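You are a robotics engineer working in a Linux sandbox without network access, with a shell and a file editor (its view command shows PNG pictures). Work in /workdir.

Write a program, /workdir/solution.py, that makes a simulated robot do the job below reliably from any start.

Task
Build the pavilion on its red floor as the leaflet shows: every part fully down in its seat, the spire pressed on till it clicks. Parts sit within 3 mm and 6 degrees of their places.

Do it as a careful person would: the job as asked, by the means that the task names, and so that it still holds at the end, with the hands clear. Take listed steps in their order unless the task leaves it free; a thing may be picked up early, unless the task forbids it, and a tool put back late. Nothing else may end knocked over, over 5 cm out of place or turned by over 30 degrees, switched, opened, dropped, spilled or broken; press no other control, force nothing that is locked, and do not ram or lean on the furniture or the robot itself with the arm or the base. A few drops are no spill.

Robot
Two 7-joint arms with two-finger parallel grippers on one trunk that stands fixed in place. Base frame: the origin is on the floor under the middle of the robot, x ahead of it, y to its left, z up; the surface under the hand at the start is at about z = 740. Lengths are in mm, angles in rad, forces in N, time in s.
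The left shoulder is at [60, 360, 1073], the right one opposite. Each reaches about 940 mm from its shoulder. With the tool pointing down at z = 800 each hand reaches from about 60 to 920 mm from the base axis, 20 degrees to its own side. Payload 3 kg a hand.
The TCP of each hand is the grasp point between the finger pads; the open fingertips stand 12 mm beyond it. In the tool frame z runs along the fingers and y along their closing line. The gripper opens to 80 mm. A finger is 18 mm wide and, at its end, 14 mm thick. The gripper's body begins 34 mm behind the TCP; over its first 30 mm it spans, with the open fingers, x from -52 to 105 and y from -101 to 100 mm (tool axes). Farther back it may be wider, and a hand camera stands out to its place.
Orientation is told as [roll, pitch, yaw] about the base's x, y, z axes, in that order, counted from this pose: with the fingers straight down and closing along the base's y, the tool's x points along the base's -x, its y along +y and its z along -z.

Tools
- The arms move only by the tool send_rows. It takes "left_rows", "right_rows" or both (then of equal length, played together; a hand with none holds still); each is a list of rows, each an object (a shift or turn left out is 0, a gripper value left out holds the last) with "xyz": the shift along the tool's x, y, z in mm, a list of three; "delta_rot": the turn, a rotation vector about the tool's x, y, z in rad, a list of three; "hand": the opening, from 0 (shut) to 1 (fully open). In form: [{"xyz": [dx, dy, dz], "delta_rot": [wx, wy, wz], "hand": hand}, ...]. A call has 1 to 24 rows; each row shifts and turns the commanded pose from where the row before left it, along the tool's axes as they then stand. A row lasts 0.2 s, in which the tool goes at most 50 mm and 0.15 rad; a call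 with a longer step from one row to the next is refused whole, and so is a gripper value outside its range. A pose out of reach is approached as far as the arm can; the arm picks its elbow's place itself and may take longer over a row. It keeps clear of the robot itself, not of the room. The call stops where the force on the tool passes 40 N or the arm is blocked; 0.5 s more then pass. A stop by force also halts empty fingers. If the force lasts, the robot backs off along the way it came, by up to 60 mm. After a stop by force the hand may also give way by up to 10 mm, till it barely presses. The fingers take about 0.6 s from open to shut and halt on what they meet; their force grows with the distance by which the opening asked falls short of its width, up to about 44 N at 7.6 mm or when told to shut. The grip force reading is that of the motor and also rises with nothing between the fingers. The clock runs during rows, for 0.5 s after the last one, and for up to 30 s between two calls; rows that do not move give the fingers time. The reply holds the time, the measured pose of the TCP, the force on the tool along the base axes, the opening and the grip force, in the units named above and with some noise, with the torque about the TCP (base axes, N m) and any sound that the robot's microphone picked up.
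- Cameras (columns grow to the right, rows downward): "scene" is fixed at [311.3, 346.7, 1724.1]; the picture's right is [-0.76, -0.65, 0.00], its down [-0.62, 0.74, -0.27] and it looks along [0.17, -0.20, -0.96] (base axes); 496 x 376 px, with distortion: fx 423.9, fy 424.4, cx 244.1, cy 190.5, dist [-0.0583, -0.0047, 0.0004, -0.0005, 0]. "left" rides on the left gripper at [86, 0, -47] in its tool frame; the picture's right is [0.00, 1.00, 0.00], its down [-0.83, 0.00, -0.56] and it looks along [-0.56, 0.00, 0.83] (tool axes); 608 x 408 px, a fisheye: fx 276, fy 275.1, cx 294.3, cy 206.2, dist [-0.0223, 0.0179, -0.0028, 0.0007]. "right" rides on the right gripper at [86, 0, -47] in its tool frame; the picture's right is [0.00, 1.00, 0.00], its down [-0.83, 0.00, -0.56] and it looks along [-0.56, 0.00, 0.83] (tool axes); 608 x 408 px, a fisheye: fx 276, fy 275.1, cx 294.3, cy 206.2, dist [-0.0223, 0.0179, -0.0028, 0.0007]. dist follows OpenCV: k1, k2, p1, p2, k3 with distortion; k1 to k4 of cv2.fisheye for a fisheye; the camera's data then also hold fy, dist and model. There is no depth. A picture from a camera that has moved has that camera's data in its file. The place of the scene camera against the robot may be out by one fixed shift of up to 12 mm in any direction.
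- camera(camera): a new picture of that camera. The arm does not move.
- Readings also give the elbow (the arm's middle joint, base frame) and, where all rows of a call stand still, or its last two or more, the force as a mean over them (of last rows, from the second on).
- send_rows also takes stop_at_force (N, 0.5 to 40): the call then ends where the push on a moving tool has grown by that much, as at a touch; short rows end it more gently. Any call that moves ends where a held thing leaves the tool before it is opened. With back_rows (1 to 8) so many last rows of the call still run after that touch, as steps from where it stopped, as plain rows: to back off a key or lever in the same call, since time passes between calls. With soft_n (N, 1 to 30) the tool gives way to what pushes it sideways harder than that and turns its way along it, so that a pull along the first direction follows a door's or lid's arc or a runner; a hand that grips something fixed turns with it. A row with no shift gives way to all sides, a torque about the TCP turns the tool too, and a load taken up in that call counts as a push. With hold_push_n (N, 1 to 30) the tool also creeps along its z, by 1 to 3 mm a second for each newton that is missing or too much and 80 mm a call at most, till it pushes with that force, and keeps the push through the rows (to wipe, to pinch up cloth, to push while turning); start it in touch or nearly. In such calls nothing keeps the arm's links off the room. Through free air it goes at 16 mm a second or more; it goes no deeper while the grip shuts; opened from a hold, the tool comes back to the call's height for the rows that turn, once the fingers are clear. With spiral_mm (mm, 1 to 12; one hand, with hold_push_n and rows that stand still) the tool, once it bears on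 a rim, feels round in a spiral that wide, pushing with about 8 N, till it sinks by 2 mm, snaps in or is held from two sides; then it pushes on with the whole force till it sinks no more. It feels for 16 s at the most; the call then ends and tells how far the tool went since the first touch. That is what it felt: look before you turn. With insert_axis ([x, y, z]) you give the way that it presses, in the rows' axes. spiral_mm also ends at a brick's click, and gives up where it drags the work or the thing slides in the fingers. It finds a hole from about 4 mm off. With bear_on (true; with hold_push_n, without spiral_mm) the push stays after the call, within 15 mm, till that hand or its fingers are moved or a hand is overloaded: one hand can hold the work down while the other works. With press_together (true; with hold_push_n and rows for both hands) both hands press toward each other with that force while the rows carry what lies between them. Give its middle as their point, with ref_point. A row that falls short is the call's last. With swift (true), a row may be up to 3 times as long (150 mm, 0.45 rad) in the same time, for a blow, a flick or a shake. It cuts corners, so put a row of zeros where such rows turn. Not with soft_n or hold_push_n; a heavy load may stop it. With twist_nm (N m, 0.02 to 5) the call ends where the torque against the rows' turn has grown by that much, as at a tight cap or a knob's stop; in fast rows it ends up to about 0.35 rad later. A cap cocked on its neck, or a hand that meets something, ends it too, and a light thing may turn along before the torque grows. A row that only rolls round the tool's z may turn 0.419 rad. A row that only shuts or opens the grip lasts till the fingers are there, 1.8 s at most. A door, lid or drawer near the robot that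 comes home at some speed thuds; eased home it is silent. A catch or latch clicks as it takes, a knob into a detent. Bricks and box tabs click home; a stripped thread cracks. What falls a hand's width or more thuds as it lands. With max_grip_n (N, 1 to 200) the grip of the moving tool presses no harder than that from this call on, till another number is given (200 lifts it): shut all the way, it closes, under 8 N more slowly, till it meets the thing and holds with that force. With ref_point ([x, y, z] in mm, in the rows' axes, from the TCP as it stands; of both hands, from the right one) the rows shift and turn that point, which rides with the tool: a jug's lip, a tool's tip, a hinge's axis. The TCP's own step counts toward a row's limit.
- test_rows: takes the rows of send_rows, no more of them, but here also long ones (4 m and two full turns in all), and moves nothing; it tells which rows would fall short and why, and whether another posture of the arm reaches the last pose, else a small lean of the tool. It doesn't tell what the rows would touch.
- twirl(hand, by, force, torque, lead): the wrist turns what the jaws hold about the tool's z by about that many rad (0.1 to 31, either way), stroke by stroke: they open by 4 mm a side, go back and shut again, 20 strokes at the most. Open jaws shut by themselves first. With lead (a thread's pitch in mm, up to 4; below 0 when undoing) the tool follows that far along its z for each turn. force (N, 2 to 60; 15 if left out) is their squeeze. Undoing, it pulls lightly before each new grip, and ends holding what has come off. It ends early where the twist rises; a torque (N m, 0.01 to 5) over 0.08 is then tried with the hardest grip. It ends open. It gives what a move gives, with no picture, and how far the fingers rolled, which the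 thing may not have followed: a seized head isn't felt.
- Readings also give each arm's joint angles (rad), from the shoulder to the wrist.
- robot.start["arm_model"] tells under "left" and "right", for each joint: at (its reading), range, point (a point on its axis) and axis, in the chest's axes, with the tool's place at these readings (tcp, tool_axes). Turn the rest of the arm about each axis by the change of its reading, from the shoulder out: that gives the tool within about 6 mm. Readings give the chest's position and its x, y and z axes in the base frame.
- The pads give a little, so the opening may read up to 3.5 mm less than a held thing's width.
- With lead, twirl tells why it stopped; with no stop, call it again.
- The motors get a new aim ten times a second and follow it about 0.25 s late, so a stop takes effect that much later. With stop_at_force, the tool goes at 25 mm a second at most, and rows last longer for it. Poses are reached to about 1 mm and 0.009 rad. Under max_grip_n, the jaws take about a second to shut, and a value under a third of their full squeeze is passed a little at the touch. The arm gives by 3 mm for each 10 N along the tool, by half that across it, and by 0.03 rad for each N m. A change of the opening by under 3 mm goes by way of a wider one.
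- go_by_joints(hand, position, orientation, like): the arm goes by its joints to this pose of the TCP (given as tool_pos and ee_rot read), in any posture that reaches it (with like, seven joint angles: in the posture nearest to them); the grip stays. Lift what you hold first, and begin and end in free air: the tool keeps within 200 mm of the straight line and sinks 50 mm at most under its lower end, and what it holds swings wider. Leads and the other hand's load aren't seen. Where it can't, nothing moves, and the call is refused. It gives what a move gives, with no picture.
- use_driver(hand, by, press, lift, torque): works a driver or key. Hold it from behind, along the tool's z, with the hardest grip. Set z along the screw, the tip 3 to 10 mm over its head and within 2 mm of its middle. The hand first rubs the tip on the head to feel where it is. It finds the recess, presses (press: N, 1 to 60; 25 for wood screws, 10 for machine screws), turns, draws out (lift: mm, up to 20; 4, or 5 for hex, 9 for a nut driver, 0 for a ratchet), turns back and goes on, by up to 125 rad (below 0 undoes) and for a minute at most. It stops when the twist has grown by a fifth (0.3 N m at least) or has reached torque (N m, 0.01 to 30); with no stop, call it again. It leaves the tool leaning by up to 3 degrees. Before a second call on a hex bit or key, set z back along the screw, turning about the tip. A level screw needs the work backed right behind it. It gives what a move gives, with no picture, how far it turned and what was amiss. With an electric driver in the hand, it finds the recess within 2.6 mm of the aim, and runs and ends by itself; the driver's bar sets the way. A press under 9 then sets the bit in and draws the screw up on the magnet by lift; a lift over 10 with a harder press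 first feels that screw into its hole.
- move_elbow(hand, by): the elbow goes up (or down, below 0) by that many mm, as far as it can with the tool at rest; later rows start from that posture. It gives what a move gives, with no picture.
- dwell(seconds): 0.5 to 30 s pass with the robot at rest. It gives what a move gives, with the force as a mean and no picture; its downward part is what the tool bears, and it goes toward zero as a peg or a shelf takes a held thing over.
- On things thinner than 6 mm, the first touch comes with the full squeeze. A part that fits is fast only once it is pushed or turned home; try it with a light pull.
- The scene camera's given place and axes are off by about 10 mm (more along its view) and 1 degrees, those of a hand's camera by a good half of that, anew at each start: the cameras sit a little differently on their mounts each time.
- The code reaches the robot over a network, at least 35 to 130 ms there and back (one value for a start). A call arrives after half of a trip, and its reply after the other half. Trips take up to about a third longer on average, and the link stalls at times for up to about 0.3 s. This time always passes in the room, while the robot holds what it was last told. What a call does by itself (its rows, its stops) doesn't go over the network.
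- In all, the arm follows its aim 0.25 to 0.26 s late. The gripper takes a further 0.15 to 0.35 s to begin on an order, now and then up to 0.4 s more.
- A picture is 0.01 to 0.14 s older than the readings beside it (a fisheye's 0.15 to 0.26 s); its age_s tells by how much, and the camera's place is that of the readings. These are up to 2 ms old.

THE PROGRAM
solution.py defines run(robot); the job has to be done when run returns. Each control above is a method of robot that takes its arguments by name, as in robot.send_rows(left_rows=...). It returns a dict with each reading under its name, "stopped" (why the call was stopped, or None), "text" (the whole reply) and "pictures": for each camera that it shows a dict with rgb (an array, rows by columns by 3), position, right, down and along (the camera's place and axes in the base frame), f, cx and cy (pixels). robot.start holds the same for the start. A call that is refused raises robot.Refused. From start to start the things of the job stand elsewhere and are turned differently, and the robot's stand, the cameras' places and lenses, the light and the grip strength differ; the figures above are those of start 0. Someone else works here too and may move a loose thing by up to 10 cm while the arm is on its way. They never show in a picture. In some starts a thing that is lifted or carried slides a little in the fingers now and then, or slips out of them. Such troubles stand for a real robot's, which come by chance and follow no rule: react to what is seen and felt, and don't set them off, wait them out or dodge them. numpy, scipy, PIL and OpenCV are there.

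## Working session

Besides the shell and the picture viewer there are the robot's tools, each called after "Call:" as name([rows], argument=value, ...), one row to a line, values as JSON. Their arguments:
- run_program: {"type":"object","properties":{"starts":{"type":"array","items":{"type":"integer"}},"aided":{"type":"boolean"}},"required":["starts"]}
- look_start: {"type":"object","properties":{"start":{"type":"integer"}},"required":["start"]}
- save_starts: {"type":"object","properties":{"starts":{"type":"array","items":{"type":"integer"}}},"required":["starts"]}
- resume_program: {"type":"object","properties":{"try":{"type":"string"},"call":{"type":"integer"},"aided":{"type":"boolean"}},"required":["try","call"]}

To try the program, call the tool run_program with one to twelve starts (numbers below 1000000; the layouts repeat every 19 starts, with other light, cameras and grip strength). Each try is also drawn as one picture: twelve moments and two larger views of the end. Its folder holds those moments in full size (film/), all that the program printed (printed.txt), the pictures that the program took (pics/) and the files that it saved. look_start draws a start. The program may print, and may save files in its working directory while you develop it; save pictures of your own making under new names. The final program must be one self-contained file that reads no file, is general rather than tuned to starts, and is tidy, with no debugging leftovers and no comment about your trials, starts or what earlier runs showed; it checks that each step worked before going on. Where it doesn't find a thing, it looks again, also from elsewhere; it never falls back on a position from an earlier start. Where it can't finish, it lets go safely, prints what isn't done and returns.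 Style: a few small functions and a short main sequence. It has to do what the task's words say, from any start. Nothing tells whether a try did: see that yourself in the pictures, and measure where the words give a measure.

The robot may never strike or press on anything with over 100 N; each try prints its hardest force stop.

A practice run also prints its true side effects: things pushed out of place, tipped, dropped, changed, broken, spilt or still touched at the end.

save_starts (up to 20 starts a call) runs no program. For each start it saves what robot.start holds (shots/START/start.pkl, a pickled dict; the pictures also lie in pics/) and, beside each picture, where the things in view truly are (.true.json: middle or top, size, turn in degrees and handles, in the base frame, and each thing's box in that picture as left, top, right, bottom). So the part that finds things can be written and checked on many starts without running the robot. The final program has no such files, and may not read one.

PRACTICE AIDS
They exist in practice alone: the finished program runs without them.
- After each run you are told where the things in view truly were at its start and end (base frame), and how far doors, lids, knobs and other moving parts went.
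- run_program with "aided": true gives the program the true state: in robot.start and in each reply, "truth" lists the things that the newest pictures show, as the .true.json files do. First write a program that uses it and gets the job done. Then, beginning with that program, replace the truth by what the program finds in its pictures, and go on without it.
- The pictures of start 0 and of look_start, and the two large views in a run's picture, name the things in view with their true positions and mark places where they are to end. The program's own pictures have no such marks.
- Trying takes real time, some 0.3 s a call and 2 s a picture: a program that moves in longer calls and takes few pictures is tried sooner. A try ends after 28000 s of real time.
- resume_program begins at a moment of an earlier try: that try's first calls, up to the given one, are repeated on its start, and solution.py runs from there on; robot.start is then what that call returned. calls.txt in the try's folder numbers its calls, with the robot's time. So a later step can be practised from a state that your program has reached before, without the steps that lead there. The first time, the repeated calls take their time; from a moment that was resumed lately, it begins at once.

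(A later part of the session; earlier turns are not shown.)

```bash
cd /workdir; cat src/h_job.py; cat dev/resume.py
```

```text
# ---------------------------------------------------------------- handling a part

PITCHES = np.arange(-10, 11) / 5
SQUEEZE, TOUCH = 18, 3
LEAN = .6  # from which the dome drops back onto its foot
NUDGES = ((0, 0), (0, 0), (.9, 0), (-.9, 0), (0, .8), (0, -.8), (1.8, 0), (-1.8, 0))
Grip = namedtuple("Grip", "hand width firm")  # the hand's pose in the part's frame, and what passes the fingers
Job = namedtuple("Job", "part support seat")  # the seat is a pose in the support's frame


def off_the_ground(hand, level):
    return raised(hand, max(level + 3 - carry(hand, [(-9, 0, 12), (9, 0, 12)])[:, 2].min(), 0))


def firm_grips(part, pitch):
    """Grips square to a part's axis, with the palm clear of it. A railing may also be held by its ends."""
    kind, points, bottom = part.kind, part.points, part.bottom
    heights = [kind.grip_height] + [70, 42] * int(kind is PILLAR and part.toppled)
    for yaw, height in product(kind.grip_yaws, heights):
        hand = off_the_ground(part.pose @ hand_pose(0, 0, height, np.radians(yaw), pitch), bottom)
        back = min(carry(inv(hand), points)[:, 2].min() + 32, 0)
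        if back > -5:
            width = 70 if kind is RAILING and yaw % 180 == 0 else kind.width
            yield Grip(inv(part.pose) @ hand @ pose((0, 0, back)), width, True)


def loose_grips(part, pitch):
    """Grips on a toppled part's middle from any side; they only serve to move it away."""
    middle, points, bottom = carry(part.pose, part.kind.shape.edges[:, :3].mean(0)), part.points, part.bottom
    for yaw in np.radians(np.arange(0, 360, 15)):
        hand = off_the_ground(hand_pose(*middle, yaw, pitch), bottom)
        local = carry(inv(hand), points)
        width = 2 * abs(local[abs(local[:, 0]) < 16, 1]).max()
        if width < 64 and local[:, 2].min() > -32:
            yield Grip(inv(part.pose) @ hand, width, False)


def way_out(part, grip):
    """A part leaves a seat straight upward, and the table leaning as the hand does."""
    return UP if part.support else unit(UP - (part.pose @ grip.hand)[:3, 2])


def turned(kind, seat):
    """All the poses in which a part fits a seat."""
    return [seat @ upright(yaw=yaw) for yaw in np.linspace(0, 2 * np.pi, kind.turns or 24, endpoint=False)]


def choose_grip(site, part, goals, towed=()):
    """The grip that leaves most room both where the part is and at one of its goals, and its effort."""
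    def effort(hand, opening, *more):
        key = opening, *(hand[:3, 1:] * (20, 20, .5)).round().flat
        if key not in known:
            known[key] = site.effort(hand, min(opening, 80), *more)
        return known[key]

    kind, known, best = part.kind, {}, (None, np.inf)
    here, there = site.obstacles(part), site.obstacles(part, *towed)
    only_moved = part.toppled and all(abs(tilt_of(T) - tilt_of(part.pose)) < .01 for T in goals)
    for pitch in sorted(PITCHES, key=lambda p: abs(p - kind.grip_pitch)):
        for grip in chain(firm_grips(part, pitch), loose_grips(part, pitch) if only_moved and abs(pitch) < 1 else ()):
            wide = grip.width > kind.width
            total = 3 * abs(pitch - kind.grip_pitch) * (1 + (pitch < 0)) + 2 * wide + 12 * (not grip.firm)
            total += sum(abs(grip.hand - hand)[:3, :3].max() < .3 for hand in part.tried)
            if total < best[1]:
                total += (1 + 4 * wide) * effort(part.pose @ grip.hand, grip.width + 20, here, way_out(part, grip))
            if total < best[1]:
                total += min((effort(T @ grip.hand, grip.width + 8, there) for T in goals), default=np.inf)
                best = min(best, (grip, total), key=itemgetter(1))
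    return best


def holds(arm, part):
    return part.support is arm and abs(arm.opening - arm.closed_at) < 5


def grasp(site, part, goals, towed=()):
    """Comes down on a part, watching that it stays where it is, and closes on it."""
    arm, name = site.arm, part.kind.name
    grip, effort = choose_grip(site, part, goals, towed)
    if effort >= BLOCKED:
        raise Trouble(f"the hand has no room for the {name}")
    part.tried, part.width, way = part.tried + (grip.hand,), grip.width, way_out(part, grip)
    above = part.points[:, 2].max() + 22 - (part.pose @ grip.hand)[2, 3]
    arm.open(grip.width + 20)
    site.travel(pose((above + 40) * way) @ part.pose @ grip.hand)
    arm.way_out = way
    for height, step in ((above, 10), (0, 4), (0, 1)):
        if not site.spot(arm.look(), part, SURE if step > 1 else CERTAIN) and step > 1:
            raise Trouble(f"the {name} is not where it was")
        if arm.move(pose(height * way) @ part.pose @ grip.hand, step, stop_at_force=TOUCH):
            raise Trouble(f"the hand met something on its way down to the {name}")
    arm.close(SQUEEZE)
    if not (grip.width - 9 if grip.firm else 5) < arm.opening < grip.width + (3 if grip.firm else 12):
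        raise Trouble(f"the grip on the {name} failed")
    site.spot(arm.look(), part, CERTAIN)


def check_hold(site, view, part):
    """Checks that the part is still held, and follows it where it has slid or turned between the pads."""
    def best(guesses, spread, frame):
        return max((refine([view], shape, guess, spread, frame, hiders) for guess in guesses), key=FIT)

    if not holds(site.arm, part):
        raise Trouble(f"the {part.kind.name} slipped out of the fingers")
    shape, before, hiders = part.kind.shape, part.pose, site.hiders(part)
    slid = [raised(before, -slide) for slide in (0, 2, 4, 7, 10, -2)]
    swung = [search([view], shape, before, spread, view.tool, hiders)[0]
             for spread in ((4, 0, 5, 0, .08, 0), (10, 0, 15, 0, .35, 0))]
    _, least = best([before], (.12, .5, .12, .004, .001, .01), view.tool)
    level = upright(*view.tool[:3, 3], yaw_of(view.tool))
    for (T, fit), doubt in ((best(slid, (.12, .5, 2, .004, .004, .01), level), .04),
                            (best(slid + swung, (2, .5, 2, .004, .05, .01), view.tool), .18)):
        if fit > max(least + doubt, CERTAIN - .05) and distance(T, before) > 1.2:
            part.put(T, site.arm)
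            least = fit - doubt
    if part.kind is PILLAR:  # its round shaft may also have spun
        spins = [best([part.pose @ upright(yaw=spin)], (.3, .3, .3, 0, 0, .05), part.pose)
                 for spin in np.arange(-5, 6) / 7]
        T, spun = max(spins, key=FIT)
        if spun > spins[5][1] + .05:
            part.put(T, site.arm)


def pick(site, part, goals):
    arm = site.arm
    grasp(site, part, goals)
    part.home, arm.clicked = part.pose, False
    part.put(part.pose, arm)
    arm.back_off(20, 5)
    arm.back_off(40, 15)
    check_hold(site, arm.look(), part)


def bring(site, part, goals, height):
    """Carries the held part to a height over the goal at which the hand has most room. Returns its index."""
    arm, boxes = site.arm, site.obstacles()
    hands = [goal @ inv(part.place) for goal in goals]
    efforts = [site.effort(hand, min(part.width + 8, 80), boxes) + abs(hand - arm.pose)[:3, :3].max() / 50
               for hand in hands]
    if min(efforts, default=np.inf) > BLOCKED + 25:
        raise Trouble(f"the hand has no room to put the {part.kind.name} down")
    site.travel(raised(hands[np.argmin(efforts)], height))
    return np.argmin(efforts)


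def misfit(part, goal):
    """How far a part is from a pose: sideways, upward and by its turn."""
    change = inv(goal) @ part.pose
    return np.linalg.norm(change[:2, 3]), change[2, 3], np.linalg.norm(turn_of(change)[:3 if part.kind.turns else 2])


def line_up(site, part, support, seat, height, nudge=(0, 0)):
    """Looks at the held part and its support, and brings the part to a height over its seat."""
    arm = site.arm
    view = arm.look()
    check_hold(site, view, part)
    steep = arm.pose[2, 2] < -.5  # a level hand hides much of the support, and the roof hides all of it
    if part.kind is not ROOF and not site.spot(view, support, SURE if steep else CERTAIN) and steep:
        raise Trouble(f"the {support.kind.name} is not where it was")
    goal = raised(support.pose @ seat, height)
    hand = goal @ inv(part.place) if misfit(part, goal)[2] > .015 else arm.aim
    shift = (goal - hand @ part.place)[:3, 3] + nudge[0] * np.cross(hand[:3, 1], UP) + nudge[1] * hand[:3, 1]
    if arm.move(pose(shift) @ hand, 8, stop_at_force=2 * TOUCH):
        raise Trouble(f"the {part.kind.name} met something over its seat")


def insert(site, part, support, seat):
    """Feels for the opening of the seat and lowers the held part to its bottom. Returns its place there."""
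    arm, kind = site.arm, part.kind
    seat = turned(kind, seat)[bring(site, part, turned(kind, support.pose @ seat), kind.depth + 50)]
    for gap in (15, 4):
        line_up(site, part, support, seat, kind.depth + gap)
    for nudge in NUDGES:
        line_up(site, part, support, seat, kind.depth + 3, nudge)
        over = arm.aim
        stopped = arm.move(raised(over, -5.5), 6, stop_at_force=4 * TOUCH)
        if not stopped and arm.force[2] < TOUCH:
            touched = arm.move(raised(over, -kind.depth - 8), 1.5, stop_at_force=TOUCH + 1)
            if touched and misfit(part, support.pose @ seat)[1] < 4:
                return seat
        arm.move(over, 6)
    raise Trouble(f"the {kind.name} does not go into its seat")


def press_home(arm):
    """Presses harder and harder till a click has been heard."""
    for force in (8, 14, 22):
        arm.move(raised(arm.aim, -9), .7, stop_at_force=force)
        if arm.clicked:
            return
    raise Trouble("the spire does not click")


def shake_off(site, pillar):
    """A pillar's capital may hang on a pad, so that the open hand bears on it. Rocking the hand frees it."""
    arm, boxes = site.arm, site.obstacles(pillar)
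    level = raised(arm.aim, np.clip(pillar.pose[2, 3] + PILLAR.grip_height - 3 - arm.aim[2, 3], -6, 0))
    arm.move(level, 2)
    for turn in (.1, -.1, .2, -.2, .3, -.3):
        rocked = level @ pose((0, 0, -8), (0, turn, 0)) @ pose((0, 0, 8))
        if arm.force[2] > TOUCH and site.effort(rocked, pillar.width + 8, boxes) < BLOCKED:
            arm.move(rocked, 6)
            arm.move(level, 6)
    arm.open(pillar.width + 24)


def release(site, part):
    """Opens the fingers and lifts them clear of the part."""
    arm = site.arm
    arm.open(part.width + 8)
    if part.kind is PILLAR and not part.toppled:
        shake_off(site, part)
    arm.back_off(part.points[:, 2].max() + 40 - arm.pose[2, 3], 12)


def free_places(site, part, tilt=0.):
    """Poses of a part, leaning by `tilt`, on clear patches of the table between the places where things stood."""
    def rank(xy):
        return -min(gaps(others, np.array([(*xy, site.table)])).min(), 110), np.linalg.norm(xy - part.pose[:2, 3])

    others, kind = site.obstacles(part)[1:], part.kind
    righting = unit(np.cross(UP, part.pose[:3, 2])) * (tilt - tilt_of(part.pose))
    lean = pose(turn=righting) @ pose(turn=turn_of(part.pose)) @ upright(z=-kind.height / 2)
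    model = Thing(kind, raised(lean, site.table - min(Thing(kind, lean).bottom, lean[2, 3])))
    patches = {tuple((a.first + b.first)[:2, 3] / 2) for a, b in product(site.things[:6], repeat=2)}
    moves = [upright(*xy, 0, yaw) for xy in sorted(patches, key=rank)[:4] for yaw in np.arange(12) * np.pi / 6]
    return [move @ model.pose for move in moves if gaps(others, carry(move, model.points)).min() > 15]


def set_down(site, part, places):
    """Puts the held part down at one of the places."""
    arm = site.arm
    place = places[bring(site, part, places, 40)]
    check_hold(site, arm.look(), part)
    arm.move(raised(place, 8) @ inv(part.place), 8, stop_at_force=2 * TOUCH)
    arm.move(raised(arm.aim, -20), 1.5, stop_at_force=TOUCH)
    part.home = pose((*(part.pose - place)[:2, 3], 0)) @ place
    part.put(part.home, None)
    release(site, part)


def draw_closer(site, part):
    """Draws the roof toward the robot, with the fingertips pressed on its rim."""
    arm, boxes = site.arm, site.obstacles(part)
    inward = np.arctan2(*(arm.pivots[0] - part.pose[:3, 3])[1::-1])
    for length, veer, pitch in product((100, 60, 30), (0, -.5, .5), (.3, .45, .6)):
        way = upright(yaw=inward + veer)[:3, 0]
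        hands = [off_the_ground(hand_pose(*part.pose[:3, 3] + (64 + gone) * way, inward, pitch - gone / 300),
                                site.table + 12) for gone in (0, length / 2, length)]
        if gaps(boxes[1:], part.points + length * way).min() > 10 and all(
                site.effort(hand, 0, boxes) < BLOCKED for hand in hands):
            break
    else:
        raise Trouble(f"the {part.kind.name} is out of reach")
    arm.open(0)
    site.travel(raised(hands[0], 40))
    arm.move(raised(hands[0], -10), 3, stop_at_force=TOUCH)
    arm.move(raised(hands[-1], arm.aim[2, 3] - hands[0][2, 3] - 1.5), 4, stop_at_force=20)
    part.put(pose(length * way) @ part.pose, None)
    arm.back_off(40, 10)


def next_goals(site, part, seats):
    """Where to take a part: to its seat, or first to a better stand or a roomier place on the table."""
    def first_within_reach():
        ways = [free_places(site, part)] * int(tilt_of(part.pose) > .5) + [seats]
        ways += [free_places(site, part, LEAN)] * int(part.toppled and part.kind is DOME)
        return next((goals for goals in ways if choose_grip(site, part, goals)[1] < BLOCKED), None)

    def will_do(T):
        place, part.place = part.place, part.place @ inv(part.pose) @ T
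        goals, part.place = first_within_reach(), place
        return goals and choose_grip(site, part, [T])[1] < BLOCKED

    goals = first_within_reach()
    if not goals and choose_grip(site, part, [part.pose])[1] < BLOCKED:
        goals = next(([T] for T in free_places(site, part, tilt_of(part.pose))[::2] if will_do(T)), None)
    return goals or seats


def sits(part, support, seat):
    errors = [misfit(part, support.pose @ T) for T in turned(part.kind, seat)]
    return any(aside < 2.8 and abs(up) < 2 and turn < .1 for aside, up, turn in errors)


def install(site, part, support, seat):
    """Takes a part to its seat and checks that it sits there; or takes it to where it can be gripped better."""
    arm = site.arm
    if part.support is not arm:
        if part.kind is ROOF and choose_grip(site, part, [part.pose])[1] >= BLOCKED:
            return draw_closer(site, part)
        seats = turned(part.kind, support.pose @ seat)
        goals = next_goals(site, part, seats)
        pick(site, part, goals)
        if goals is not seats:
            return set_down(site, part, goals)
    seat = insert(site, part, support, seat)
    if part.kind is SPIRE:
        press_home(arm)
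    part.place, part.support = seat, support
    release(site, part)
    view = arm.look()
    site.spot(view, support, .8)
    if not site.spot(view, part) or not sits(part, support, seat):
        raise Trouble(f"the {part.kind.name} does not sit right")


# ---------------------------------------------------------------- making room

CRAMPED, MOST_SHIFT, MOST_TURN = 4, 37, .35


def motion(base, shift):
    """The motion that shifts the floor or the block along x and y, and turns it about its middle."""
    x, y = base.pose[:2, 3]
    return upright(x + shift[0], y + shift[1], 0, shift[2]) @ upright(-x, -y)


def handle(site, base, move=np.eye(4)):
    """The low part in the floor or the block that is best to drag it by, if one can be gripped."""
    efforts = {part: choose_grip(site, part, [move @ part.pose], site.family(base))[1]
               for part in site.on(base) if part.kind in (URN, RAILING)}
    return min((part for part in efforts if efforts[part] < BLOCKED), key=efforts.get, default=None)


def grip_effort(site, job):
    return choose_grip(site, job.part, turned(job.part.kind, job.support.pose @ job.seat))[1]


def plan_room(site, jobs):
    """Small motions of the floor and the block that leave the hand room for the jobs."""
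    def length(shifts):
        return np.linalg.norm(shifts * (1, 1, 100), axis=-1).sum()

    def moves(shifts):
        return [(base, motion(base, shift)) for base, shift in zip(bases, shifts) if length(shift) > 5]

    def strain(shifts):
        moved, total = moves(shifts), np.inf
        for base, move in moved:
            base.place = move @ base.place
        if all(distance(base.pose, base.first) < MOST_SHIFT and abs(yaw_of(inv(base.first) @ base.pose)) < MOST_TURN
               for base, _ in moved):
            total = length(shifts) / 25 + sum(1 + np.exp(1 - site.clearance(base) / 3) for base, _ in moved)
            total += sum(grip_effort(site, job) for job in jobs)
        for base, move in moved:
            base.place = inv(move) @ base.place
        return total

    bases = [base for base in (site.floor, site.block) if handle(site, base)]
    steps = [np.outer(which, (*step, 0)) for which in product((0, 1), repeat=len(bases)) if any(which)
             for radius in (10, 28) for step in ring(8, radius)]
    steps += [np.outer([base is site.block for base in bases], (0, 0, turn)) for turn in (-.1, .1) if bases]
    shifts = np.zeros((len(bases), 3))
    least = strain(shifts)
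    while steps and least > CRAMPED:
        ranked = sorted(((s, strain(s)) for s in shifts + steps), key=itemgetter(1))
        best = next(((s, total) for s, total in ranked
                     if total < least and all(handle(site, *move) for move in moves(s))), None)
        if best is None:
            break
        shifts, least = best
    return moves(shifts)


def drag(site, base, move):
    """Slides the floor or the block over the table by a part that stands in it."""
    arm, part = site.arm, handle(site, base, move)
    if part:
        grasp(site, part, [move @ part.pose], site.family(base))
        held, part.tried = inv(arm.pose) @ base.pose, ()
        arm.move(move @ arm.aim, 3, stop_at_force=15)
        base.place = upright(*(arm.pose @ held)[:2, 3], base.pose[2, 3], yaw_of(arm.pose @ held))
        release(site, part)


def make_room(site, jobs):
    """The railings are gripped so low that the floor or the block may have to give way for them."""
    railings = [job for job in jobs if job.part.kind is RAILING]
    for _ in range(3):
        moves = plan_room(site, railings)
        if not moves:
            return
        for base, move in moves:
            drag(site, base, move)
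        site.survey(site.overview())


def effort_later(site, jobs, T):
    """How cramped the grip for the last of the jobs will be, with its part at T and the others done."""
    now = [(part, part.place, part.support) for part, _, _ in jobs]
    for part, support, seat in jobs[:-1]:
        part.place, part.support = seat, support
    jobs[-1].part.place = T
    effort = grip_effort(site, jobs[-1])
    for part, place, support in now:
        part.place, part.support = place, support
    return effort


def most_urgent(site, jobs):
    """The first job; or a later one whose part the pavilion would hem in, with better places for that part."""
    if jobs[0].part.kind in (DOME, SPIRE) or site.on(site.arm):
        return jobs[0], None
    for count, job in enumerate(jobs, 1):
        part, till_then = job.part, jobs[:count]
        if part.kind in (DOME, SPIRE) and len(part.tried) < 3 and effort_later(site, till_then, part.pose) > CRAMPED:
            spots = [T for T in free_places(site, part)[::12] if effort_later(site, till_then, T) < CRAMPED]
            places = [T for spot in spots for T in turned(part.kind, spot)]
            if choose_grip(site, part, places)[1] < BLOCKED:
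                return job, places
    return jobs[0], None


# ---------------------------------------------------------------- the job

ATTEMPTS = 12
STEPS = [(URN, FLOOR, [upright(z=13)]),
         (RAILING, FLOOR, [upright(x, 0, 13) for x in (-PITCH, PITCH)]),
         (PILLAR, FLOOR, [upright(x, y, 13) for x, y in CORNERS]),
         (ROOF, FLOOR, [upright(z=128)]),
         (DOME, ROOF, [upright(z=34.2)]),
         (SPIRE, DOME, [upright(z=50.6)])]


def prepare(site, idle):
    """Parks the other arm, calibrates the camera and finds everything. Returns the jobs in their order."""
    idle.move(hand_pose(*idle.pose[:2, 3], 1100))
    idle.move(hand_pose(300, -480, 1100), 45)
    site.arm.move(hand_pose(site.arm.pose[0, 3], min(site.arm.pose[1, 3], 350), 1080))
    for poses in (SURVEY, SURVEY + SECOND_LOOK, SURVEY):
        try:
            views = [site.look_from(T) for T in poses]
            site.calibrate(views)
            for thing in site.survey(views):
                raise Trouble(f"the {thing.kind.name} is not in sight")
            break
        except Trouble as trouble:
            print("Trouble:", trouble)
    else:
        raise Trouble("the parts were not all found")
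    for thing in site.things:
        thing.first = thing.home = thing.pose
    by_kind = sorted(site.things, key=lambda thing: thing.pose[1, 3])
    return [Job(part, support, seat) for kind, support_kind, seats in STEPS
            for support in by_kind if support.kind is support_kind
            for part, seat in zip((thing for thing in by_kind if thing.kind is kind), seats)]


def withdraw(site):
    """Lifts the hand out of the work, opening it first unless it holds a part."""
    arm = site.arm
    if not any(holds(arm, load) for load in site.on(arm)):
        for load in site.on(arm):
            load.put(load.home, None)
        arm.open(arm.opening + 12)
    arm.back_off(np.clip(site.table + 260 - arm.pose[2, 3], 60, 200), 10, stop_at_force=20)


def recover(site, part, support, seat, regrip):
    """Finds out how things stand after a trouble."""
    withdraw(site)
    views = site.overview()
    site.survey(views, part)
    if holds(site.arm, part):
        return set_down(site, part, free_places(site, part)) if regrip else None
    was_on, was_at = part.support, part.pose
    part.put(part.home, None)
    seek(site, part, views, [part.home, was_at, support.pose @ seat])
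    if sits(part, support, seat):
        part.put(part.pose, support)
    elif distance(part.pose, was_at) < 5 and was_on is not support:
        part.put(part.pose, was_on)


def persist(site, jobs):
    """Does the first of the jobs, anew after each trouble."""
    def done():
        return part.support is support and (part.kind is not SPIRE or site.arm.clicked)

    part, support, seat = job = jobs[0]
    for attempt in range(ATTEMPTS):
        try:
            if attempt:
                recover(site, *job, regrip=attempt % 2 == 0 or job.part is not part)
            job, places = most_urgent(site, jobs)
            if places:
                pick(site, job.part, places)
                set_down(site, job.part, places)
            elif not done():
                if part.kind is RAILING and not site.on(site.arm):
                    make_room(site, jobs)
                install(site, part, support, seat)
            if done():
                return
        except Trouble as trouble:
            print("Trouble:", trouble)
    raise Trouble(f"the {part.kind.name} and what follows it are not in place")


def give_up(site):
    """Leaves the hand empty and out of the work."""
    withdraw(site)
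    for load in site.on(site.arm):
        for places in (free_places(site, load), [load.home]):
            with suppress(Trouble):
                return set_down(site, load, places)
        site.arm.move(raised(site.arm.aim, site.table - load.bottom), 4, stop_at_force=TOUCH)
        load.put(load.pose, None)
        release(site, load)


def run(robot):
    site = Site(robot)
    try:
        jobs = prepare(site, Arm(robot, "right"))
        for done in range(len(jobs)):
            persist(site, jobs[done:])
        withdraw(site)
        print("The pavilion is built.")
    except Trouble as trouble:
        print("Not done:", trouble)
        give_up(site)


import sys,glob,pickle,base64,zlib
run,n,snip=sys.argv[1:4]
d=glob.glob('/workdir/runs/'+run+'*')[0]
st=pickle.load(open(d+'/v%03d.pkl'%int(n),'rb'))['state']
src=''.join(open(f).read() for f in sorted(glob.glob('/workdir/src/[a-z]*_*.py')))
src+='\nimport base64,zlib\n_STATE=%r\n'%base64.b64encode(zlib.compress(pickle.dumps(st)))
src+='def run(robot):\n    try: _go(robot)\n    except Trouble: pass\n    finally: _done()\ndef _go(robot):\n    site=_restore(robot,pickle.loads(zlib.decompress(base64.b64decode(_STATE)))); arm=site.arm; T=site.things\n'+''.join('    '+l for l in open(snip))
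open('/workdir/solution.py','w').write(src); print(d.split('/')[-1],'call',st['call'])
```

```bash
cd /workdir; cat src/z_dev.py; cat src/e_arm.py; cat src/f_site.py; cat src/g_seek.py
```

```text
# ================================================================ dev logging
import pickle
np.set_printoptions(precision=1, suppress=True, linewidth=200)
_S = dict(n=0, t=0, site=None)
def _six(T): return '[%.1f %.1f %.1f|%.1f %.1f %.1f]' % (*T[:3, 3], *np.degrees(turn_of(T)))
_L, _Q = [], []
def _log(*a): _L.append(' '.join(map(str, ('%4.0f' % _S['t'], *a))))
def _done():
    pickle.dump(_Q, open('q.pkl', 'wb'))
    open('log.txt', 'w').write('\n'.join(_L) + '\n'); print('END', _S['t'], _S['calls'])
def _wrap(owner, name, after):
    old = owner[name] if isinstance(owner, dict) else getattr(owner, name)
    def new(*a, **k):
        r = old(*a, **k); after(r, *a, **k); return r
    if isinstance(owner, dict): owner[name] = new
    else: setattr(owner, name, new)
def _read(r, arm, reply):
    _S['t'] = reply['time_s']
    extra = [l for l in reply['text'].split('\n') if l and not l.startswith(('left', 'right', 'chest', 'time_s', 'stops so', 'stopped', 'hardest press'))]
    if extra or r: _log('  REPLY', re.sub(r'.*?: ', '', str(r))[:34], extra, 'F', arm.force, 'w', arm.opening)
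_wrap(Arm, 'read', _read)
_vinit = View.__init__
def _vnew(self, picture, opening, mount=np.eye(4), tint=(1, 1, 1)):
    _vinit(self, picture, opening, mount, tint); _S['n'] += 1; self.n = _S['n']
    ok, png = cv2.imencode('.png', picture['rgb'])
    s = _S['site']
    state = dict(call=_S['calls'], table=s.table, fixed=[tuple(b) for b in s.fixed], mount=s.arm.mount, tint=s.arm.tint, start=_S['start'],
                 seen=[(t.width, t.first, t.home) for t in s.things], things=[(t.kind.name, t.place, 'arm' if t.support is s.arm else t.support and s.things.index(t.support)) for t in s.things])
    pickle.dump(dict(picture, rgb=png, w=float(opening), mount=mount, tint=tint, state=state, things=[(t.kind.name, t.pose, t.support is s.arm) for t in s.things]), open('v%03d.pkl' % self.n, 'wb'))
View.__init__ = _vnew
_wrap(Site, '__init__', lambda r, s, robot: _S.update(site=s))
_wrap(globals(), 'locate', lambda r, *a, **k: _S.update(last=r))
_spot = Site.spot
def _spot2(self, view, thing, *a, **k):
    T0 = thing.pose; r = _spot(self, view, thing, *a, **k); T, fit = _S['last']
    held = thing.support is self.arm
    F = self.arm.pose if held else pose(T0[:3, 3])
    d = np.r_[F[:3, :3].T @ (T[:3, 3] - T0[:3, 3]), np.degrees(F[:3, :3].T @ turn_of(T @ inv(T0)))]
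    _log('  v%d' % view.n, 'held' if held else 'spot', thing.kind.name, '%.2f' % fit, 'd', d, '' if held else T[:3, 3])
    return r
Site.spot = _spot2
_wrap(Site, 'find', lambda r, s, v, t: _log('find', t.kind.name, r, _six(t.pose)))
_wrap(globals(), 'fit_mount', lambda r, v, s: _log('mount', len(v), '%.2f' % r[1], _six(r[0]), _six(v[0].mount)))
_grasp = grasp
def grasp(site, p, goals, towed=()):
    r, e = choose_grip(site, p, goals, towed)
    if r is not None: _log('GRIP', p.kind.name, '%.1f' % e, 'at', p.pose[:3, 3], 'tilt %.0f' % np.degrees(tilt_of(p.pose)), 'h', r.hand[:3, 3], r.width, r.firm, 'yaw,pitch', np.degrees(Rotation.from_matrix((p.pose @ r.hand @ DOWN)[:3, :3]).as_euler('xyz'))[::-1])
    _grasp(site, p, goals, towed)
_wrap(globals(), 'seek', lambda r, s, p, *a: _log('SEEK', p.kind.name, p.pose[:3, 3], 'tilt %.0f' % np.degrees(tilt_of(p.pose))))
_wrap(globals(), 'colour_spots', lambda r, *a: _log('  spots', [x.round().tolist() for x in r]))
for _n in ('standing_fits', 'toppled_fits'): _wrap(globals(), _n, lambda r, s, v, p, spot, _n=_n: _log('  ', _n, [x.n for x in v], *[('%.2f' % f, _six(T)) for T, f in sorted(r, key=FIT)[-1:]]))
_wrap(globals(), 'set_down', lambda r, s, p, *a: _log('SET DOWN', p.pose[:3, 3]))
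_wrap(globals(), 'plan_room', lambda r, s, j: _log('ROOM', [(b.kind.name, _six(b.pose), _six(x @ b.pose)) for b, x in r]))
_wrap(globals(), 'drag', lambda r, s, b, m: _log('DRAGGED', b.kind.name, _six(b.pose)))
_wrap(globals(), 'misfit', lambda r, p, g: p.support is _S['site'].arm and _log('  misfit %.2f %.1f %.3f' % r, (p.pose[:2, 3] - g[:2, 3]) @ _S['site'].arm.pose[:2, :2]))
_wrap(Arm, 'close', lambda r, a, f: _log('  closed', a.opening, a.force))
_wrap(Arm, 'swing', lambda r, a, g, *x: _log('  swing', g[:3, 3], 'err %.1f' % distance(a.pose, g)))
_wrap(Trouble, '__init__', lambda r, s, *a: _log('TROUBLE', *a))
_check = check_hold
def check_hold(site, view, part):
    P = part.place; _check(site, view, part); r = part.place
    _log('  v%d held' % view.n, part.kind.name, *(('SLID', r[:3, 3] - P[:3, 3], np.degrees(turn_of(r @ inv(P)))) if r is not P else ()))
def _moved(r, arm, goal, step=30, **k):
    if k.get('stop_at_force') == 12: _log('  PROBE', 'F', arm.force, (arm.pose[:3, 3] - goal[:3, 3]) @ arm.pose[:3, :3])
_wrap(Arm, 'move', _moved)


class _Proxy:
    def __init__(s, robot):
        s._r, s.start, s.Refused = robot, robot.start, robot.Refused
    def __getattr__(s, name):
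        def call(**k):
            try: r = getattr(s._r, name)(**k)
            except s.Refused as e:
                _log('  REFUSED', name, e, np.round(k.get('like', 0), 2).tolist(), np.round(_S['site'].arm.joints, 2).tolist()); raise
            _S['calls'] += 1
            if 'left_elbow' in r and name != 'camera':
                q = np.array(r['left_joint angles']); _Q.append((r['time_s'], name, q, r['left_elbow'], k.get('like')))
            return r
        return call
_run, _S['calls'] = run, 0
def run(robot):
    _S['start'] = {k: v for k, v in robot.start.items() if k != 'pictures'}
    try: _run(_Proxy(robot))
    finally: _done()
def _jobs(site):
    by = sorted(site.things, key=lambda t: t.first[1, 3])
    return [Job(p, s, q) for k, sk, seats in STEPS for s in by if s.kind is sk for p, q in zip((t for t in by if t.kind is k), seats)]
def _restore(robot, state):
    robot = _Proxy(robot); robot.start = _S['start'] = state['start']; _S['calls'] = state['call']
    s = Site(robot); s.table, s.fixed, s.arm.mount, s.arm.tint = state['table'], [Box(*b) for b in state['fixed']], state['mount'], state['tint']
    for t, (name, place, support) in zip(s.things, state['things']):
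        t.place, t.support = place, s.arm if support == 'arm' else None if support is None else s.things[support]
    for t, (width, first, home) in zip(s.things, state['seen']): t.width, t.first, t.home = width or 0, first, home if isinstance(home, np.ndarray) else t.pose
    s.arm.send([{}]); s.arm.aim = s.arm.pose; s.arm.closed_at = s.arm.opening
    return s
# ---------------------------------------------------------------- the arm

DOWN = pose(turn=(0, np.pi, 0))
LEVERS = np.array([650, 650, 400, 550, 250, 300, 110])  # how far the hand goes as each joint turns


def hand_pose(x, y, z, yaw=0., pitch=0.):
    """The tool pointing down; a positive pitch lifts the camera's side of the hand."""
    return upright(x, y, z, yaw) @ pose(turn=(0, pitch, 0)) @ DOWN


class Arm:
    """One arm. `pose` is where its tool is; `aim` is where it was sent, round which it lands with some scatter."""

    def __init__(self, robot, side):
        self.robot, self.side, self.mount, self.tint = robot, side, np.eye(4), np.ones(3)
        model, chest = robot.start["arm_model"][side], np.array(robot.start["chest position"])
        self.rest, self.limits = np.array(model["at"]), np.array(model["range"]).T + [[.08], [-.08]]
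        self.limits[0, [3, 5]] = .62, .25  # keeps the elbow and the wrist bent
        self.pivots, self.axes = model["point"] + chest, unit(np.array(model["axis"]))
        self.rest_pose = pose(model["tcp"] + chest, Rotation.from_matrix(model["tool_axes"]).inv().as_rotvec())
        self.clicked, self.closed_at, self.way_out = False, 0., UP
        self.read(robot.start)
        self.aim, self.looks = self.pose, 0

    def read(self, reply):
        """Takes in a reply; returns why the call was stopped, if it was."""
        place, angles, self.opening, self.joints, self.force = (
            np.array(reply[f"{self.side}_{name}"], float)
            for name in ("tool_pos", "ee_rot", "gripper_width", "joint angles", "contact_force"))
        self.pose = pose(place, Rotation.from_euler("xyz", angles).as_rotvec()) @ DOWN
        self.clicked |= bool(re.search("heard:.*(snap|click)", reply["text"]))
        if reply["stopped"]:
            self.aim, self.looks = self.pose, 0
        return reply["stopped"]

    def forward(self, joints):
        """The tool's pose, and each joint's place and axis."""
        R, shift, pivots, axes = np.eye(3), np.zeros(3), [], []
        turns = Rotation.from_rotvec(self.axes * (joints - self.rest)[:, None]).as_matrix()
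        for turn, pivot, axis in zip(turns, self.pivots, self.axes):
            pivots.append(R @ pivot + shift)
            axes.append(R @ axis)
            R, shift = R @ turn, R @ (pivot - turn @ pivot) + shift
        return np.vstack([np.c_[R, shift], [0, 0, 0, 1]]) @ self.rest_pose, np.array(pivots), np.array(axes)

    def solve(self, goal):
        """Joint angles for a tool pose with the elbow straight up, or None."""
        bearing = np.arctan2(*(goal[:3, 3] - self.pivots[0])[1::-1])
        roll = np.arctan2(-goal[0, 1], goal[1, 1]) - bearing
        joints = np.array([-bearing, .3, 0, 1.9, 0, 1, (roll + .8 + np.pi) % (2 * np.pi) - .8 - np.pi])
        for _ in range(15):
            tool, pivots, axes = self.forward(joints)
            miss = np.r_[goal[:3, 3] - tool[:3, 3], 300 * turn_of(goal @ inv(tool))]
            if np.linalg.norm(miss) < .3:
                return joints
            slopes = np.c_[np.cross(axes, tool[:3, 3] - pivots), 300 * axes] * (np.arange(7) != 2)[:, None]
            step = np.linalg.solve(slopes @ slopes.T + 50 * np.eye(7), slopes @ miss)
            joints = np.clip(joints + step / max(1, 2 * abs(step).max()), *self.limits)
        return None

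    def send(self, rows, **options):
        for first in range(0, len(rows), 24):
            stopped = self.read(self.robot.send_rows(**{f"{self.side}_rows": rows[first:first + 24]}, **options))
            if stopped:
                return stopped
        return None

    def move(self, goal, step=30., **options):
        """Moves the tool straight to a pose, by `step` a row."""
        change, self.aim = inv(self.aim) @ goal, goal
        turn = turn_of(change)
        count = int(1 + max(np.linalg.norm(change[:3, 3]) / step, np.linalg.norm(turn) / .12))
        return self.send([dict(xyz=(change[:3, 3] @ pose(turn=turn * k / count)[:3, :3] / count).tolist(),
                               delta_rot=(turn / count).tolist()) for k in range(count)], **options)

    def swing(self, goal, joints, splits=3):
        """Moves to a pose by the joints; where that is refused, in shorter stretches."""
        angles = Rotation.from_matrix((goal @ DOWN)[:3, :3]).as_euler("xyz")
        try:
            reply = self.robot.go_by_joints(hand=self.side, position=goal[:3, 3].tolist(),
                                            orientation=angles.tolist(), like=joints.tolist())
        except self.robot.Refused:
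            if not splits:
                return self.move(goal, stop_at_force=10)
            half = (self.joints + joints) / 2
            return self.swing(self.forward(half)[0], half, splits - 1) or self.swing(goal, joints, splits - 1)
        self.aim, self.looks = goal, 2
        return self.read(reply)

    def back_off(self, length, step, **options):
        self.move(pose(length * self.way_out) @ self.aim, step, **options)

    def open(self, width):
        self.send([dict(hand=min(width / 80, 1))])

    def close(self, force):
        self.send([dict(hand=0)], max_grip_n=force)
        self.send([{}] * 2)
        self.closed_at = self.opening

    def look(self):
        time.sleep(.4)  # pictures lag behind the readings
        view = View(self.robot.camera(camera=self.side)["pictures"][self.side], self.opening, self.mount, self.tint)
        self.pose, self.looks = view.tool, self.looks + 1
        self.aim = pose((self.aim[:3, 3] - self.pose[:3, 3]) * (1 - 1 / min(self.looks, 4))) @ self.pose
        return view


def box_points(half_x, half_y, low, high, x=0., y=0., spacing=11):
    """Points over a box's surface."""
    bounds = np.array([(x - half_x, x + half_x), (y - half_y, y + half_y), (low, high)], float)
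    grid = np.array(list(product(*(np.linspace(a, b, int((b - a) / spacing) + 2) for a, b in bounds))))
    return grid[(grid[:, :, None] == bounds).any((1, 2))]


def cylinder_points(radius, *sizes):
    points = box_points(radius, *sizes)
    points[:, :2] *= radius / np.linalg.norm(points[:, :2], axis=1, keepdims=True).clip(radius)
    return points


HAND = np.vstack([box_points(22, 101, -45, -34), box_points(32, 103, -110, -48, spacing=13),
                  box_points(12, 22, -80, -34, -41), box_points(30, 20, -80, -34, 77),
                  box_points(46, 46, -250, -115, spacing=20)])


@cache
def hand_points(opening):
    fingers = [box_points(half_x, half_y, low, high, y=side * (opening / 2 + half_y))
               for side in (-1, 1) for half_x, half_y, low, high in ((9.5, 7.5, -8, 12), (12, 14, -34, -20))]
    return np.vstack([HAND, *fingers])


def depths(box, points):
    """How far each point lies outside a box; below 0 it lies inside."""
    local = abs((points - box.pose[:3, 3]) @ box.pose[:3, :3])
    if box.round:
        local[:, 0], local[:, 1] = np.hypot(local[:, 0], local[:, 1]), 0
    outside = local - box.half
    return np.linalg.norm(outside.clip(0), axis=1) + outside.max(1).clip(max=0)


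def gaps(boxes, points, radii=0.):
    """How far the points, or balls round them, stay from each box."""
    return np.array([(depths(box, points) - radii).min() for box in boxes])


# ---------------------------------------------------------------- the site

LEAST_GAP = 1.5
BLOCKED = 100  # the least effort of a pose that the arm cannot take
SURVEY = [hand_pose(480, y, 1080, 0, .2) for y in (300, 100, -100)] + [hand_pose(560, 330, 1050, 1.2, .1)]
SECOND_LOOK = [hand_pose(640, 250, 1060), hand_pose(640, 0, 1060), hand_pose(450, -50, 1060, -1.2, .3),
               hand_pose(420, 200, 1060, 0, .55)]


class Trouble(Exception):
    """A step has not worked out."""


@dataclass(eq=False)
class Thing:
    kind: Kind
    place: np.ndarray  # its pose on its support
    support: object = None  # another thing or the arm
    first: np.ndarray = None  # its pose at the outset
    home: np.ndarray = None  # its pose before it was last picked up
    width: float = 0  # between the fingers
    tried: tuple = ()  # the grips that it was picked up with

    @property
    def pose(self):
        return self.place if self.support is None else self.support.pose @ self.place

    @property
    def base(self):
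        return self.support.base if isinstance(self.support, Thing) else self

    @property
    def boxes(self):
        return [Box(self.pose @ upright(z=(low + high) / 2), (x, y, (high - low) / 2), not self.kind.turns)
                for x, y, low, high in self.kind.boxes]

    @property
    def points(self):
        solid = box_points if self.kind.turns else cylinder_points
        return carry(self.pose, np.vstack([solid(*box) for box in self.kind.boxes]))

    @property
    def toppled(self):
        return tilt_of(self.pose) > .1

    @property
    def bottom(self):
        return carry(self.pose, self.kind.shape.edges[:, :3])[:, 2].min()

    def put(self, T, support):
        self.place, self.support = T if support is None else inv(support.pose) @ T, support


class Site:
    """The things on the table, and the arm that works among them."""

    def __init__(self, robot):
        self.arm, self.table, self.fixed = Arm(robot, "left"), TABLE, []
        self.things = [Thing(kind, upright()) for kind in (FLOOR, BLOCK, URN, ROOF, DOME, SPIRE)]
        self.floor, self.block = self.things[:2]
        self.things += [Thing(kind, upright(x, y, 8), self.block)
                        for kind, y in ((RAILING, -85), (PILLAR, 0), (PILLAR, 110)) for x in (-36, 36)]

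    def on(self, support):
        return [thing for thing in self.things if thing.support is support]

    def family(self, base):
        return [thing for thing in self.things if thing.base is base]

    def obstacles(self, *ignored):
        return self.fixed + [box for thing in self.things
                             if thing not in ignored and thing.support is not self.arm for box in thing.boxes]

    def hiders(self, *ignored):
        return [(thing.kind.shape, thing.pose) for thing in self.things if thing not in ignored]

    def clearance(self, thing):
        """How far a thing on the table stands from the others."""
        others = [other for other in self.on(None) if other is not thing]
        return min(gaps(self.fixed[1:] + [other.boxes[0] for other in others], thing.points).min(),
                   *(gaps(thing.boxes, other.points).min() for other in others))

    def carried(self):
        """Points on the hand and its load, in the tool's frame."""
        return np.vstack([hand_points(round(float(self.arm.opening))),
                          *(carry(inv(self.arm.pose), load.points) for load in self.on(self.arm))])

    def room(self, joints, points, boxes):
        """How far the elbow, the wrist and points on the hand stay from each box."""
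        tool, pivots, _ = self.arm.forward(joints)
        return np.minimum(gaps(boxes, carry(tool, points)), gaps(boxes, pivots[3:5], np.array([125, 85])))

    def effort(self, tool, opening, boxes, way=UP):
        """How cramped a pose is, with the way to it."""
        points = hand_points(opening)
        gap = gaps(boxes, carry(tool, points))
        if gap.min() > LEAST_GAP:
            postures = [self.arm.solve(T) for T in (tool, pose(100 * way) @ tool)]
            if any(joints is None for joints in postures):
                return 10 * BLOCKED
            gap = np.minimum(*(self.room(joints, points, boxes) for joints in postures))
            swept = np.vstack([carry(tool, points) + length * way for length in range(12, 100, 12)])
            for k in np.flatnonzero(gap < 30):
                if boxes[k].pose[2, 3] > tool[2, 3]:
                    gap[k] = min(gap[k], depths(boxes[k], swept).min())
        return np.exp(-gap / 6).sum() if gap.min() > LEAST_GAP else BLOCKED + 10 * (LEAST_GAP - gap.min())

    def travel(self, goal):
        """Takes the hand and its load through free air, by the shortest way with room."""
        def aside(T, height, inward):
            place = np.minimum(T[:3, 3], (680, 350, np.inf)) if inward else T[:3, 3]
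            return pose((*place[:2], max(place[2], height)), turn_of(T))

        def merit(stops):
            postures = [arm.joints] + [arm.solve(T) for T in stops]
            if any(joints is None for joints in postures):
                return -np.inf
            way = np.vstack([np.linspace(a, b, 2 + int((abs(b - a) * LEVERS).max() / 15))[1:]
                             for a, b in zip(postures, postures[1:])])
            gap = np.min([self.room(joints, points, boxes) for joints in way], 0)
            return -np.exp((30 - gap) / 6).sum() - len(stops) - len(way) / 30

        arm, boxes, points, routes = self.arm, self.obstacles(), self.carried(), []
        for rise, inward in product((0, 60, 130, 220), (False, True)):
            height = min(arm.pose[2, 3], goal[2, 3]) + rise
            stops = [aside(arm.pose, height, False), aside(arm.pose, height, inward),
                     aside(goal, height, inward), aside(goal, height, False), goal]
            routes.append([b for a, b in zip([arm.pose] + stops, stops) if abs(a - b).max() > 1e-6])
        merits = [merit(stops) for stops in routes]
        if max(merits) < -1000:
            raise Trouble("no free way")
        arm.way_out = UP
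        for T in routes[np.argmax(merits)]:
            if arm.swing(T, arm.solve(T)):
                raise Trouble("the arm was stopped on its way")

    def look_from(self, T):
        self.travel(T)
        view = self.arm.look()
        for load in self.on(self.arm):
            view.fingers.add(load.kind.shape, load.place)
        return view

    def look_round(self, point, count=3):
        """Views of a point from several sides."""
        def free(T):
            return gaps(boxes, carry(T, points)).min() > 15 and self.effort(T, 80, boxes) < .5

        views, boxes, points = [], self.obstacles(), self.carried()
        for yaw, pitch in ((1.3, 0), (0, 0), (-1.57, 0), (-.5, .35), (.7, .5), (-1, .6), (-2.5, .4)):
            hand = hand_pose(0, 0, 0, yaw, pitch)
            poses = (pose(point - carry(hand @ LENS, (0, 0, away))) @ hand for away in (250, 300, 360))
            T = next(filter(free, poses), None)
            if T is not None and len(views) < count:
                views.append(self.look_from(T))
        return views

    def spot(self, view, thing, least=SURE):
        """Measures a thing near where it should be; tells whether it is there."""
        spread = 6, 6, 0, 0, 0, (.025 if thing.support else .1) * (thing.kind.turns > 0 or thing.toppled)
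        T, fit = locate([view], thing.kind.shape, thing.pose, spread, pose(thing.pose[:3, 3]), self.hiders(thing))
        if fit > least:
            thing.put(T, thing.support)
        return fit > least

    def vacant(self, found, *ignored):
        """The fits that do not stand inside a known thing."""
        return [(T, fit) for T, fit in found if gaps(self.obstacles(*ignored), carry(T, [(0, 0, 10)])).min() > 0]

    def find(self, views, thing):
        """Looks for a thing, with all that stands on it, all over the table; at a doubtful match it looks closer."""
        family = self.family(thing)
        marker = max((t for t in family if t.kind.colour == thing.kind.colour), key=lambda t: t.pose[2, 3])
        shape, height = Shape(), self.table + marker.pose[2, 3] - thing.pose[2, 3]
        for other in family:
            shape.add(other.kind.shape, inv(marker.pose) @ other.pose)
        hiders, spread = self.hiders(*family), np.array([6, 6, 0, 0, 0, .06])
        found = [refine(views, shape, marker.pose, spread / 2, marker.pose, hiders)]
        if found[0][1] < CERTAIN:
            found += self.vacant(candidates(views, marker.kind, shape, height, hiders), *family)
        for T, fit in sorted(found, key=FIT, reverse=True)[:3]:
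            if DOUBTFUL < fit < CERTAIN:
                T, fit = locate(self.look_round(T[:3, 3], 2), shape, T, spread, T, hiders)
            if fit > SURE:
                thing.place = T @ inv(marker.pose) @ thing.place
                return True
        return False

    def survey(self, views, *ignored):
        """Finds all that stands on the table; what it misses it looks for from elsewhere, and returns if in vain."""
        missing = [thing for thing in self.on(None) if thing not in ignored and not self.find(views, thing)]
        if missing:
            views = [self.look_from(T) for T in SECOND_LOOK]
        return [thing for thing in missing if not self.find(views, thing)]

    def overview(self):
        return [self.look_from(T) for T in SURVEY]

    def calibrate(self, views):
        """Finds the camera's tint and mount, the table's height and the fixtures."""
        def sighting(view):
            fits = [locate([view], FLOOR.shape, guess, (20, 20, 20, 0, 0, .15)) for patch in
                    blobs(view, FLOOR, self.table) for guess in standing_guesses(FLOOR, patch, self.table)]
            return view, *max(fits, key=FIT, default=(None, 0))

        tint = table_tint(views, self.table)
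        self.arm.tint = self.arm.tint * tint
        for view in views:
            view.rgb /= tint
        self.fixed = fixtures(views, self.table)
        seen = [sighting(view) for view in views]
        _, floor, fit = max(seen, key=itemgetter(2))
        if fit < SURE:
            raise Trouble("the floor is not in sight")
        seen += [sighting(view) for view in self.look_round(np.r_[floor[:2, 3], self.table + FLOOR_TOP], 4)]
        seen = [(view, T @ upright(yaw=np.pi * (T[:3, 0] @ floor[:3, 0] < 0))) for view, T, fit in seen if fit > .7]
        floor, fit = fit_mount(*zip(*seen)) if len(seen) > 3 else (None, 0)
        if fit < .75:
            raise Trouble("the views of the floor disagree")
        self.floor.place, self.table, self.arm.mount = floor, floor[2, 3], seen[0][0].mount
        for view in views:
            view.mount = self.arm.mount
        self.fixed = fixtures(views, self.table)


# ---------------------------------------------------------------- finding a lost part


def colour_spots(site, views, part, points):
    """Clusters of the points at which the views agree on the part's colour and no known thing explains it."""
    kind, alike, votes = part.kind, Shape(), []
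    for T, (x, y, z), _ in site.fixed[1:] * (kind.colour == WHITE) + [
            box for thing in site.things if thing is not part and thing.kind.colour == kind.colour
            for box in thing.boxes]:
        alike.box(x + 3, y + 3, -z - 3, z + 3, at=T)
    for view in views:
        mask = cv2.dilate(cv2.medianBlur(np.uint8(colours(view.rgb) == kind.colour), 3), np.ones((3, 3)))
        row, column = np.clip(view.project(points)[:, ::-1].round(), 0, np.array(mask.shape) - 1).astype(int).T
        votes.append(mask[row, column] > 0)
    shared = sum(votes) > 1
    points, votes = points[shared], np.where(np.array(votes)[:, shared], 1, -1)
    for view, vote in zip(views, votes):
        eye = view.camera[:3, 3]
        behind = eye + (points - eye) * (site.table - eye[2]) / (points[:, 2:] - eye[2])
        vote *= view.shows(points, site.hiders(part)) & ~(alike.hides(behind, eye, 0) & (vote > 0))
    free = np.all([depths(box, points) > 4 for box in site.obstacles(part)], 0)
    weights, spots = free * (votes.sum(0) - 1).clip(0) ** 2, []
    points, weights = points[weights > 0], weights[weights > 0]
    while len(points) > 3 and len(spots) < 4:
        density = [weights[near].sum() for near in cKDTree(points).query_ball_point(points, 10)]
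        near = np.linalg.norm(points - points[np.argmax(density)], axis=1) < kind.size * .8
        spots.append(np.average(points[near], 0, weights[near]))
        points, weights = points[~near], weights[~near]
    return spots


def standing_fits(site, views, part, spot):
    """Fits of the part upright on each level that lies under a spot."""
    kind, hiders, fits = part.kind, site.hiders(part), []
    spread = *[max(20, kind.size / 3.5)] * 2, 0, 0, 0, .2 * (kind.turns > 0)
    levels = {box.pose[2, 3] + box.half[2] for box in site.obstacles(part)[len(site.fixed):]
              if min(box.half[:2]) > 20 and depths(box, np.array([(*spot[:2], box.pose[2, 3])]))[0] < 15}
    for level, yaw in product(levels | {site.table}, np.arange(0, 2 * np.pi / (kind.turns or 24), .4)):
        guess = upright(*spot[:2], level, yaw)
        T, _ = search(views, kind.shape, guess, spread, guess, hiders)
        fits.append(refine(views, kind.shape, T, spread, T, hiders))
    return fits


def toppled_fits(site, views, part, spot):
    """Fits of the part as it leans or lies at about a spot."""
    kind, frame, hiders, fits = part.kind, pose(spot), site.hiders(part), []
    middle = pose(-kind.shape.edges[kind.shape.edges[:, -1] == kind.colour, :3].mean(0))
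    spread = np.r_[[7 + kind.size / 10] * 3, .25, .25, .25]
    guesses = [frame @ upright(yaw=heading) @ pose(turn=(0, tilt, 0)) @ upright(yaw=spin) @ middle
               for tilt, heading in product((.4, 1, 1.57, 2.05), np.arange(0, 6.2, .45))
               for spin in (0, np.pi / 2)[:1 + (kind is RAILING)]]
    rough = [search(views, kind.shape, guess, spread, frame, hiders, [(4, 1)]) for guess in guesses]
    for T, _ in sorted(rough, key=FIT)[-10:]:
        T, _ = search(views, kind.shape, T, .7 * spread, frame, hiders)
        T, _ = refine(views, kind.shape, T, spread, frame, hiders)
        T, fit = refine(views, kind.shape, T, spread, frame, hiders)
        points = carry(T, kind.shape.edges[:, :3])
        if points[:, 2].min() > site.table - 3 and gaps(site.obstacles(part), points).min() < 8:
            spin = 0 if kind.turns else np.arctan2(T[2, 1], T[2, 0])  # lays a round part's y level
            fits.append((T @ upright(yaw=spin), fit))
    return fits


def seek(site, part, views, likely):
    """Finds a part that was dropped or moved: at a likely pose, standing elsewhere, or near its way."""
    def at_likely(views, lean=0.):
        return [locate(views, kind.shape, T, (2, 2, 10 * lean, lean, lean, .05), T @ upright(z=kind.depth), hiders)
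                for T in likely]

    kind, hiders = part.kind, site.hiders(part)
    aside = cKDTree(np.linspace(likely[0][:2, 3], likely[-1][:2, 3], 20)).query(PLAN)[0]
    likely = likely + [T for T, fit in site.vacant(candidates(views, kind, kind.shape, site.table, hiders), part)
                       if fit > CERTAIN]
    for reach in (130, 350):
        area = PLAN[aside < reach]
        points = np.vstack([np.c_[area, np.full(len(area), site.table + z)] for z in range(5, 200, 5)])
        spots = [carry(T, (0, 0, kind.height / 2)) for T, fit in at_likely(views) if fit > SURE]
        for spot in spots + colour_spots(site, views, part, points):
            close = site.look_round(spot)
            askew = at_likely(close, .22) + toppled_fits(site, close, part, spot)
            fits = at_likely(close) + standing_fits(site, close, part, spot) + [(T, fit - .08) for T, fit in askew]
            T, fit = max(fits, key=FIT)
            if fit > SURE:
                return part.put(T, None)
    raise Trouble(f"the {part.kind.name} is not to be found")
```

```bash
cd /workdir; ls runs/049_start164 runs/050_start164 | head -60; cat runs/049_start164/printed.txt; sed -n 355,420p runs/049_start164/calls.txt | cut -c1-170
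```

```text
runs/049_start164:
calls.txt
film
film.png
pics
printed.txt
solution.py

runs/050_start164:
calls.txt
film
film.png
log.txt
pics
printed.txt
q.pkl
solution.py
v001.pkl
v002.pkl
v003.pkl
v004.pkl
v005.pkl
v006.pkl
v007.pkl
v008.pkl
v009.pkl
v010.pkl
v011.pkl
v012.pkl
v013.pkl
v014.pkl
v015.pkl
v016.pkl
v017.pkl
v018.pkl
v019.pkl
v020.pkl
v021.pkl
v022.pkl
v023.pkl
v024.pkl
v025.pkl
v026.pkl
v027.pkl
v028.pkl
v029.pkl
v030.pkl
v031.pkl
v032.pkl
v033.pkl
v034.pkl
v035.pkl
v036.pkl
v037.pkl
v038.pkl
v039.pkl
v040.pkl
v041.pkl
v042.pkl
v043.pkl
Trouble: the arm was stopped on its way
Trouble: the dome is not where it was
Trouble: the dome is not where it was
Trouble: the hand has no room to put the spire down
Trouble: the dome is not where it was
Trouble: the hand has no room to put the spire down
Trouble: the dome is not where it was
Not done: the spire and what follows it are not in place
355 747.0 s camera
356 748.5 s send_rows
357 749.7 s send_rows
358 750.2 s camera
359 754.6 s go_by_joints
360 757.8 s go_by_joints
361 759.0 s go_by_joints
362 759.5 s camera
363 762.0 s send_rows
364 764.1 s send_rows
365 765.3 s send_rows
366 766.7 s send_rows
367 767.9 s send_rows
368 776.5 s send_rows
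369 781.1 s go_by_joints
370 781.7 s camera
371 784.6 s go_by_joints
372 785.1 s camera
373 788.1 s go_by_joints
374 788.6 s camera
375 792.2 s go_by_joints
376 792.8 s camera
377 800.9 s go_by_joints
378 802.6 s go_by_joints
379 803.1 s camera
380 806.1 s go_by_joints
381 806.6 s camera
382 810.3 s go_by_joints
383 811.2 s go_by_joints
384 811.8 s camera
385 834.9 s send_rows
386 836.7 s go_by_joints
387 840.8 s go_by_joints
388 841.9 s go_by_joints
389 842.4 s camera
390 844.7 s send_rows
391 845.2 s camera
392 847.4 s send_rows
393 847.9 s camera
394 849.0 s send_rows
395 851.4 s send_rows
396 852.4 s send_rows
397 853.0 s camera
398 854.5 s send_rows
399 855.7 s send_rows
400 856.2 s camera
401 858.7 s go_by_joints
402 863.1 s go_by_joints
403 864.0 s go_by_joints
404 864.5 s camera
405 866.9 s send_rows
406 867.4 s camera
407 870.9 s send_rows
408 874.6 s go_by_joints
409 875.1 s camera
410 877.9 s go_by_joints
411 878.4 s camera
412 882.1 s go_by_joints
413 882.6 s camera
414 886.6 s go_by_joints
415 887.1 s camera
416 892.1 s go_by_joints
417 896.1 s go_by_joints
418 897.1 s go_by_joints
419 897.6 s camera
420 900.0 s send_rows
```

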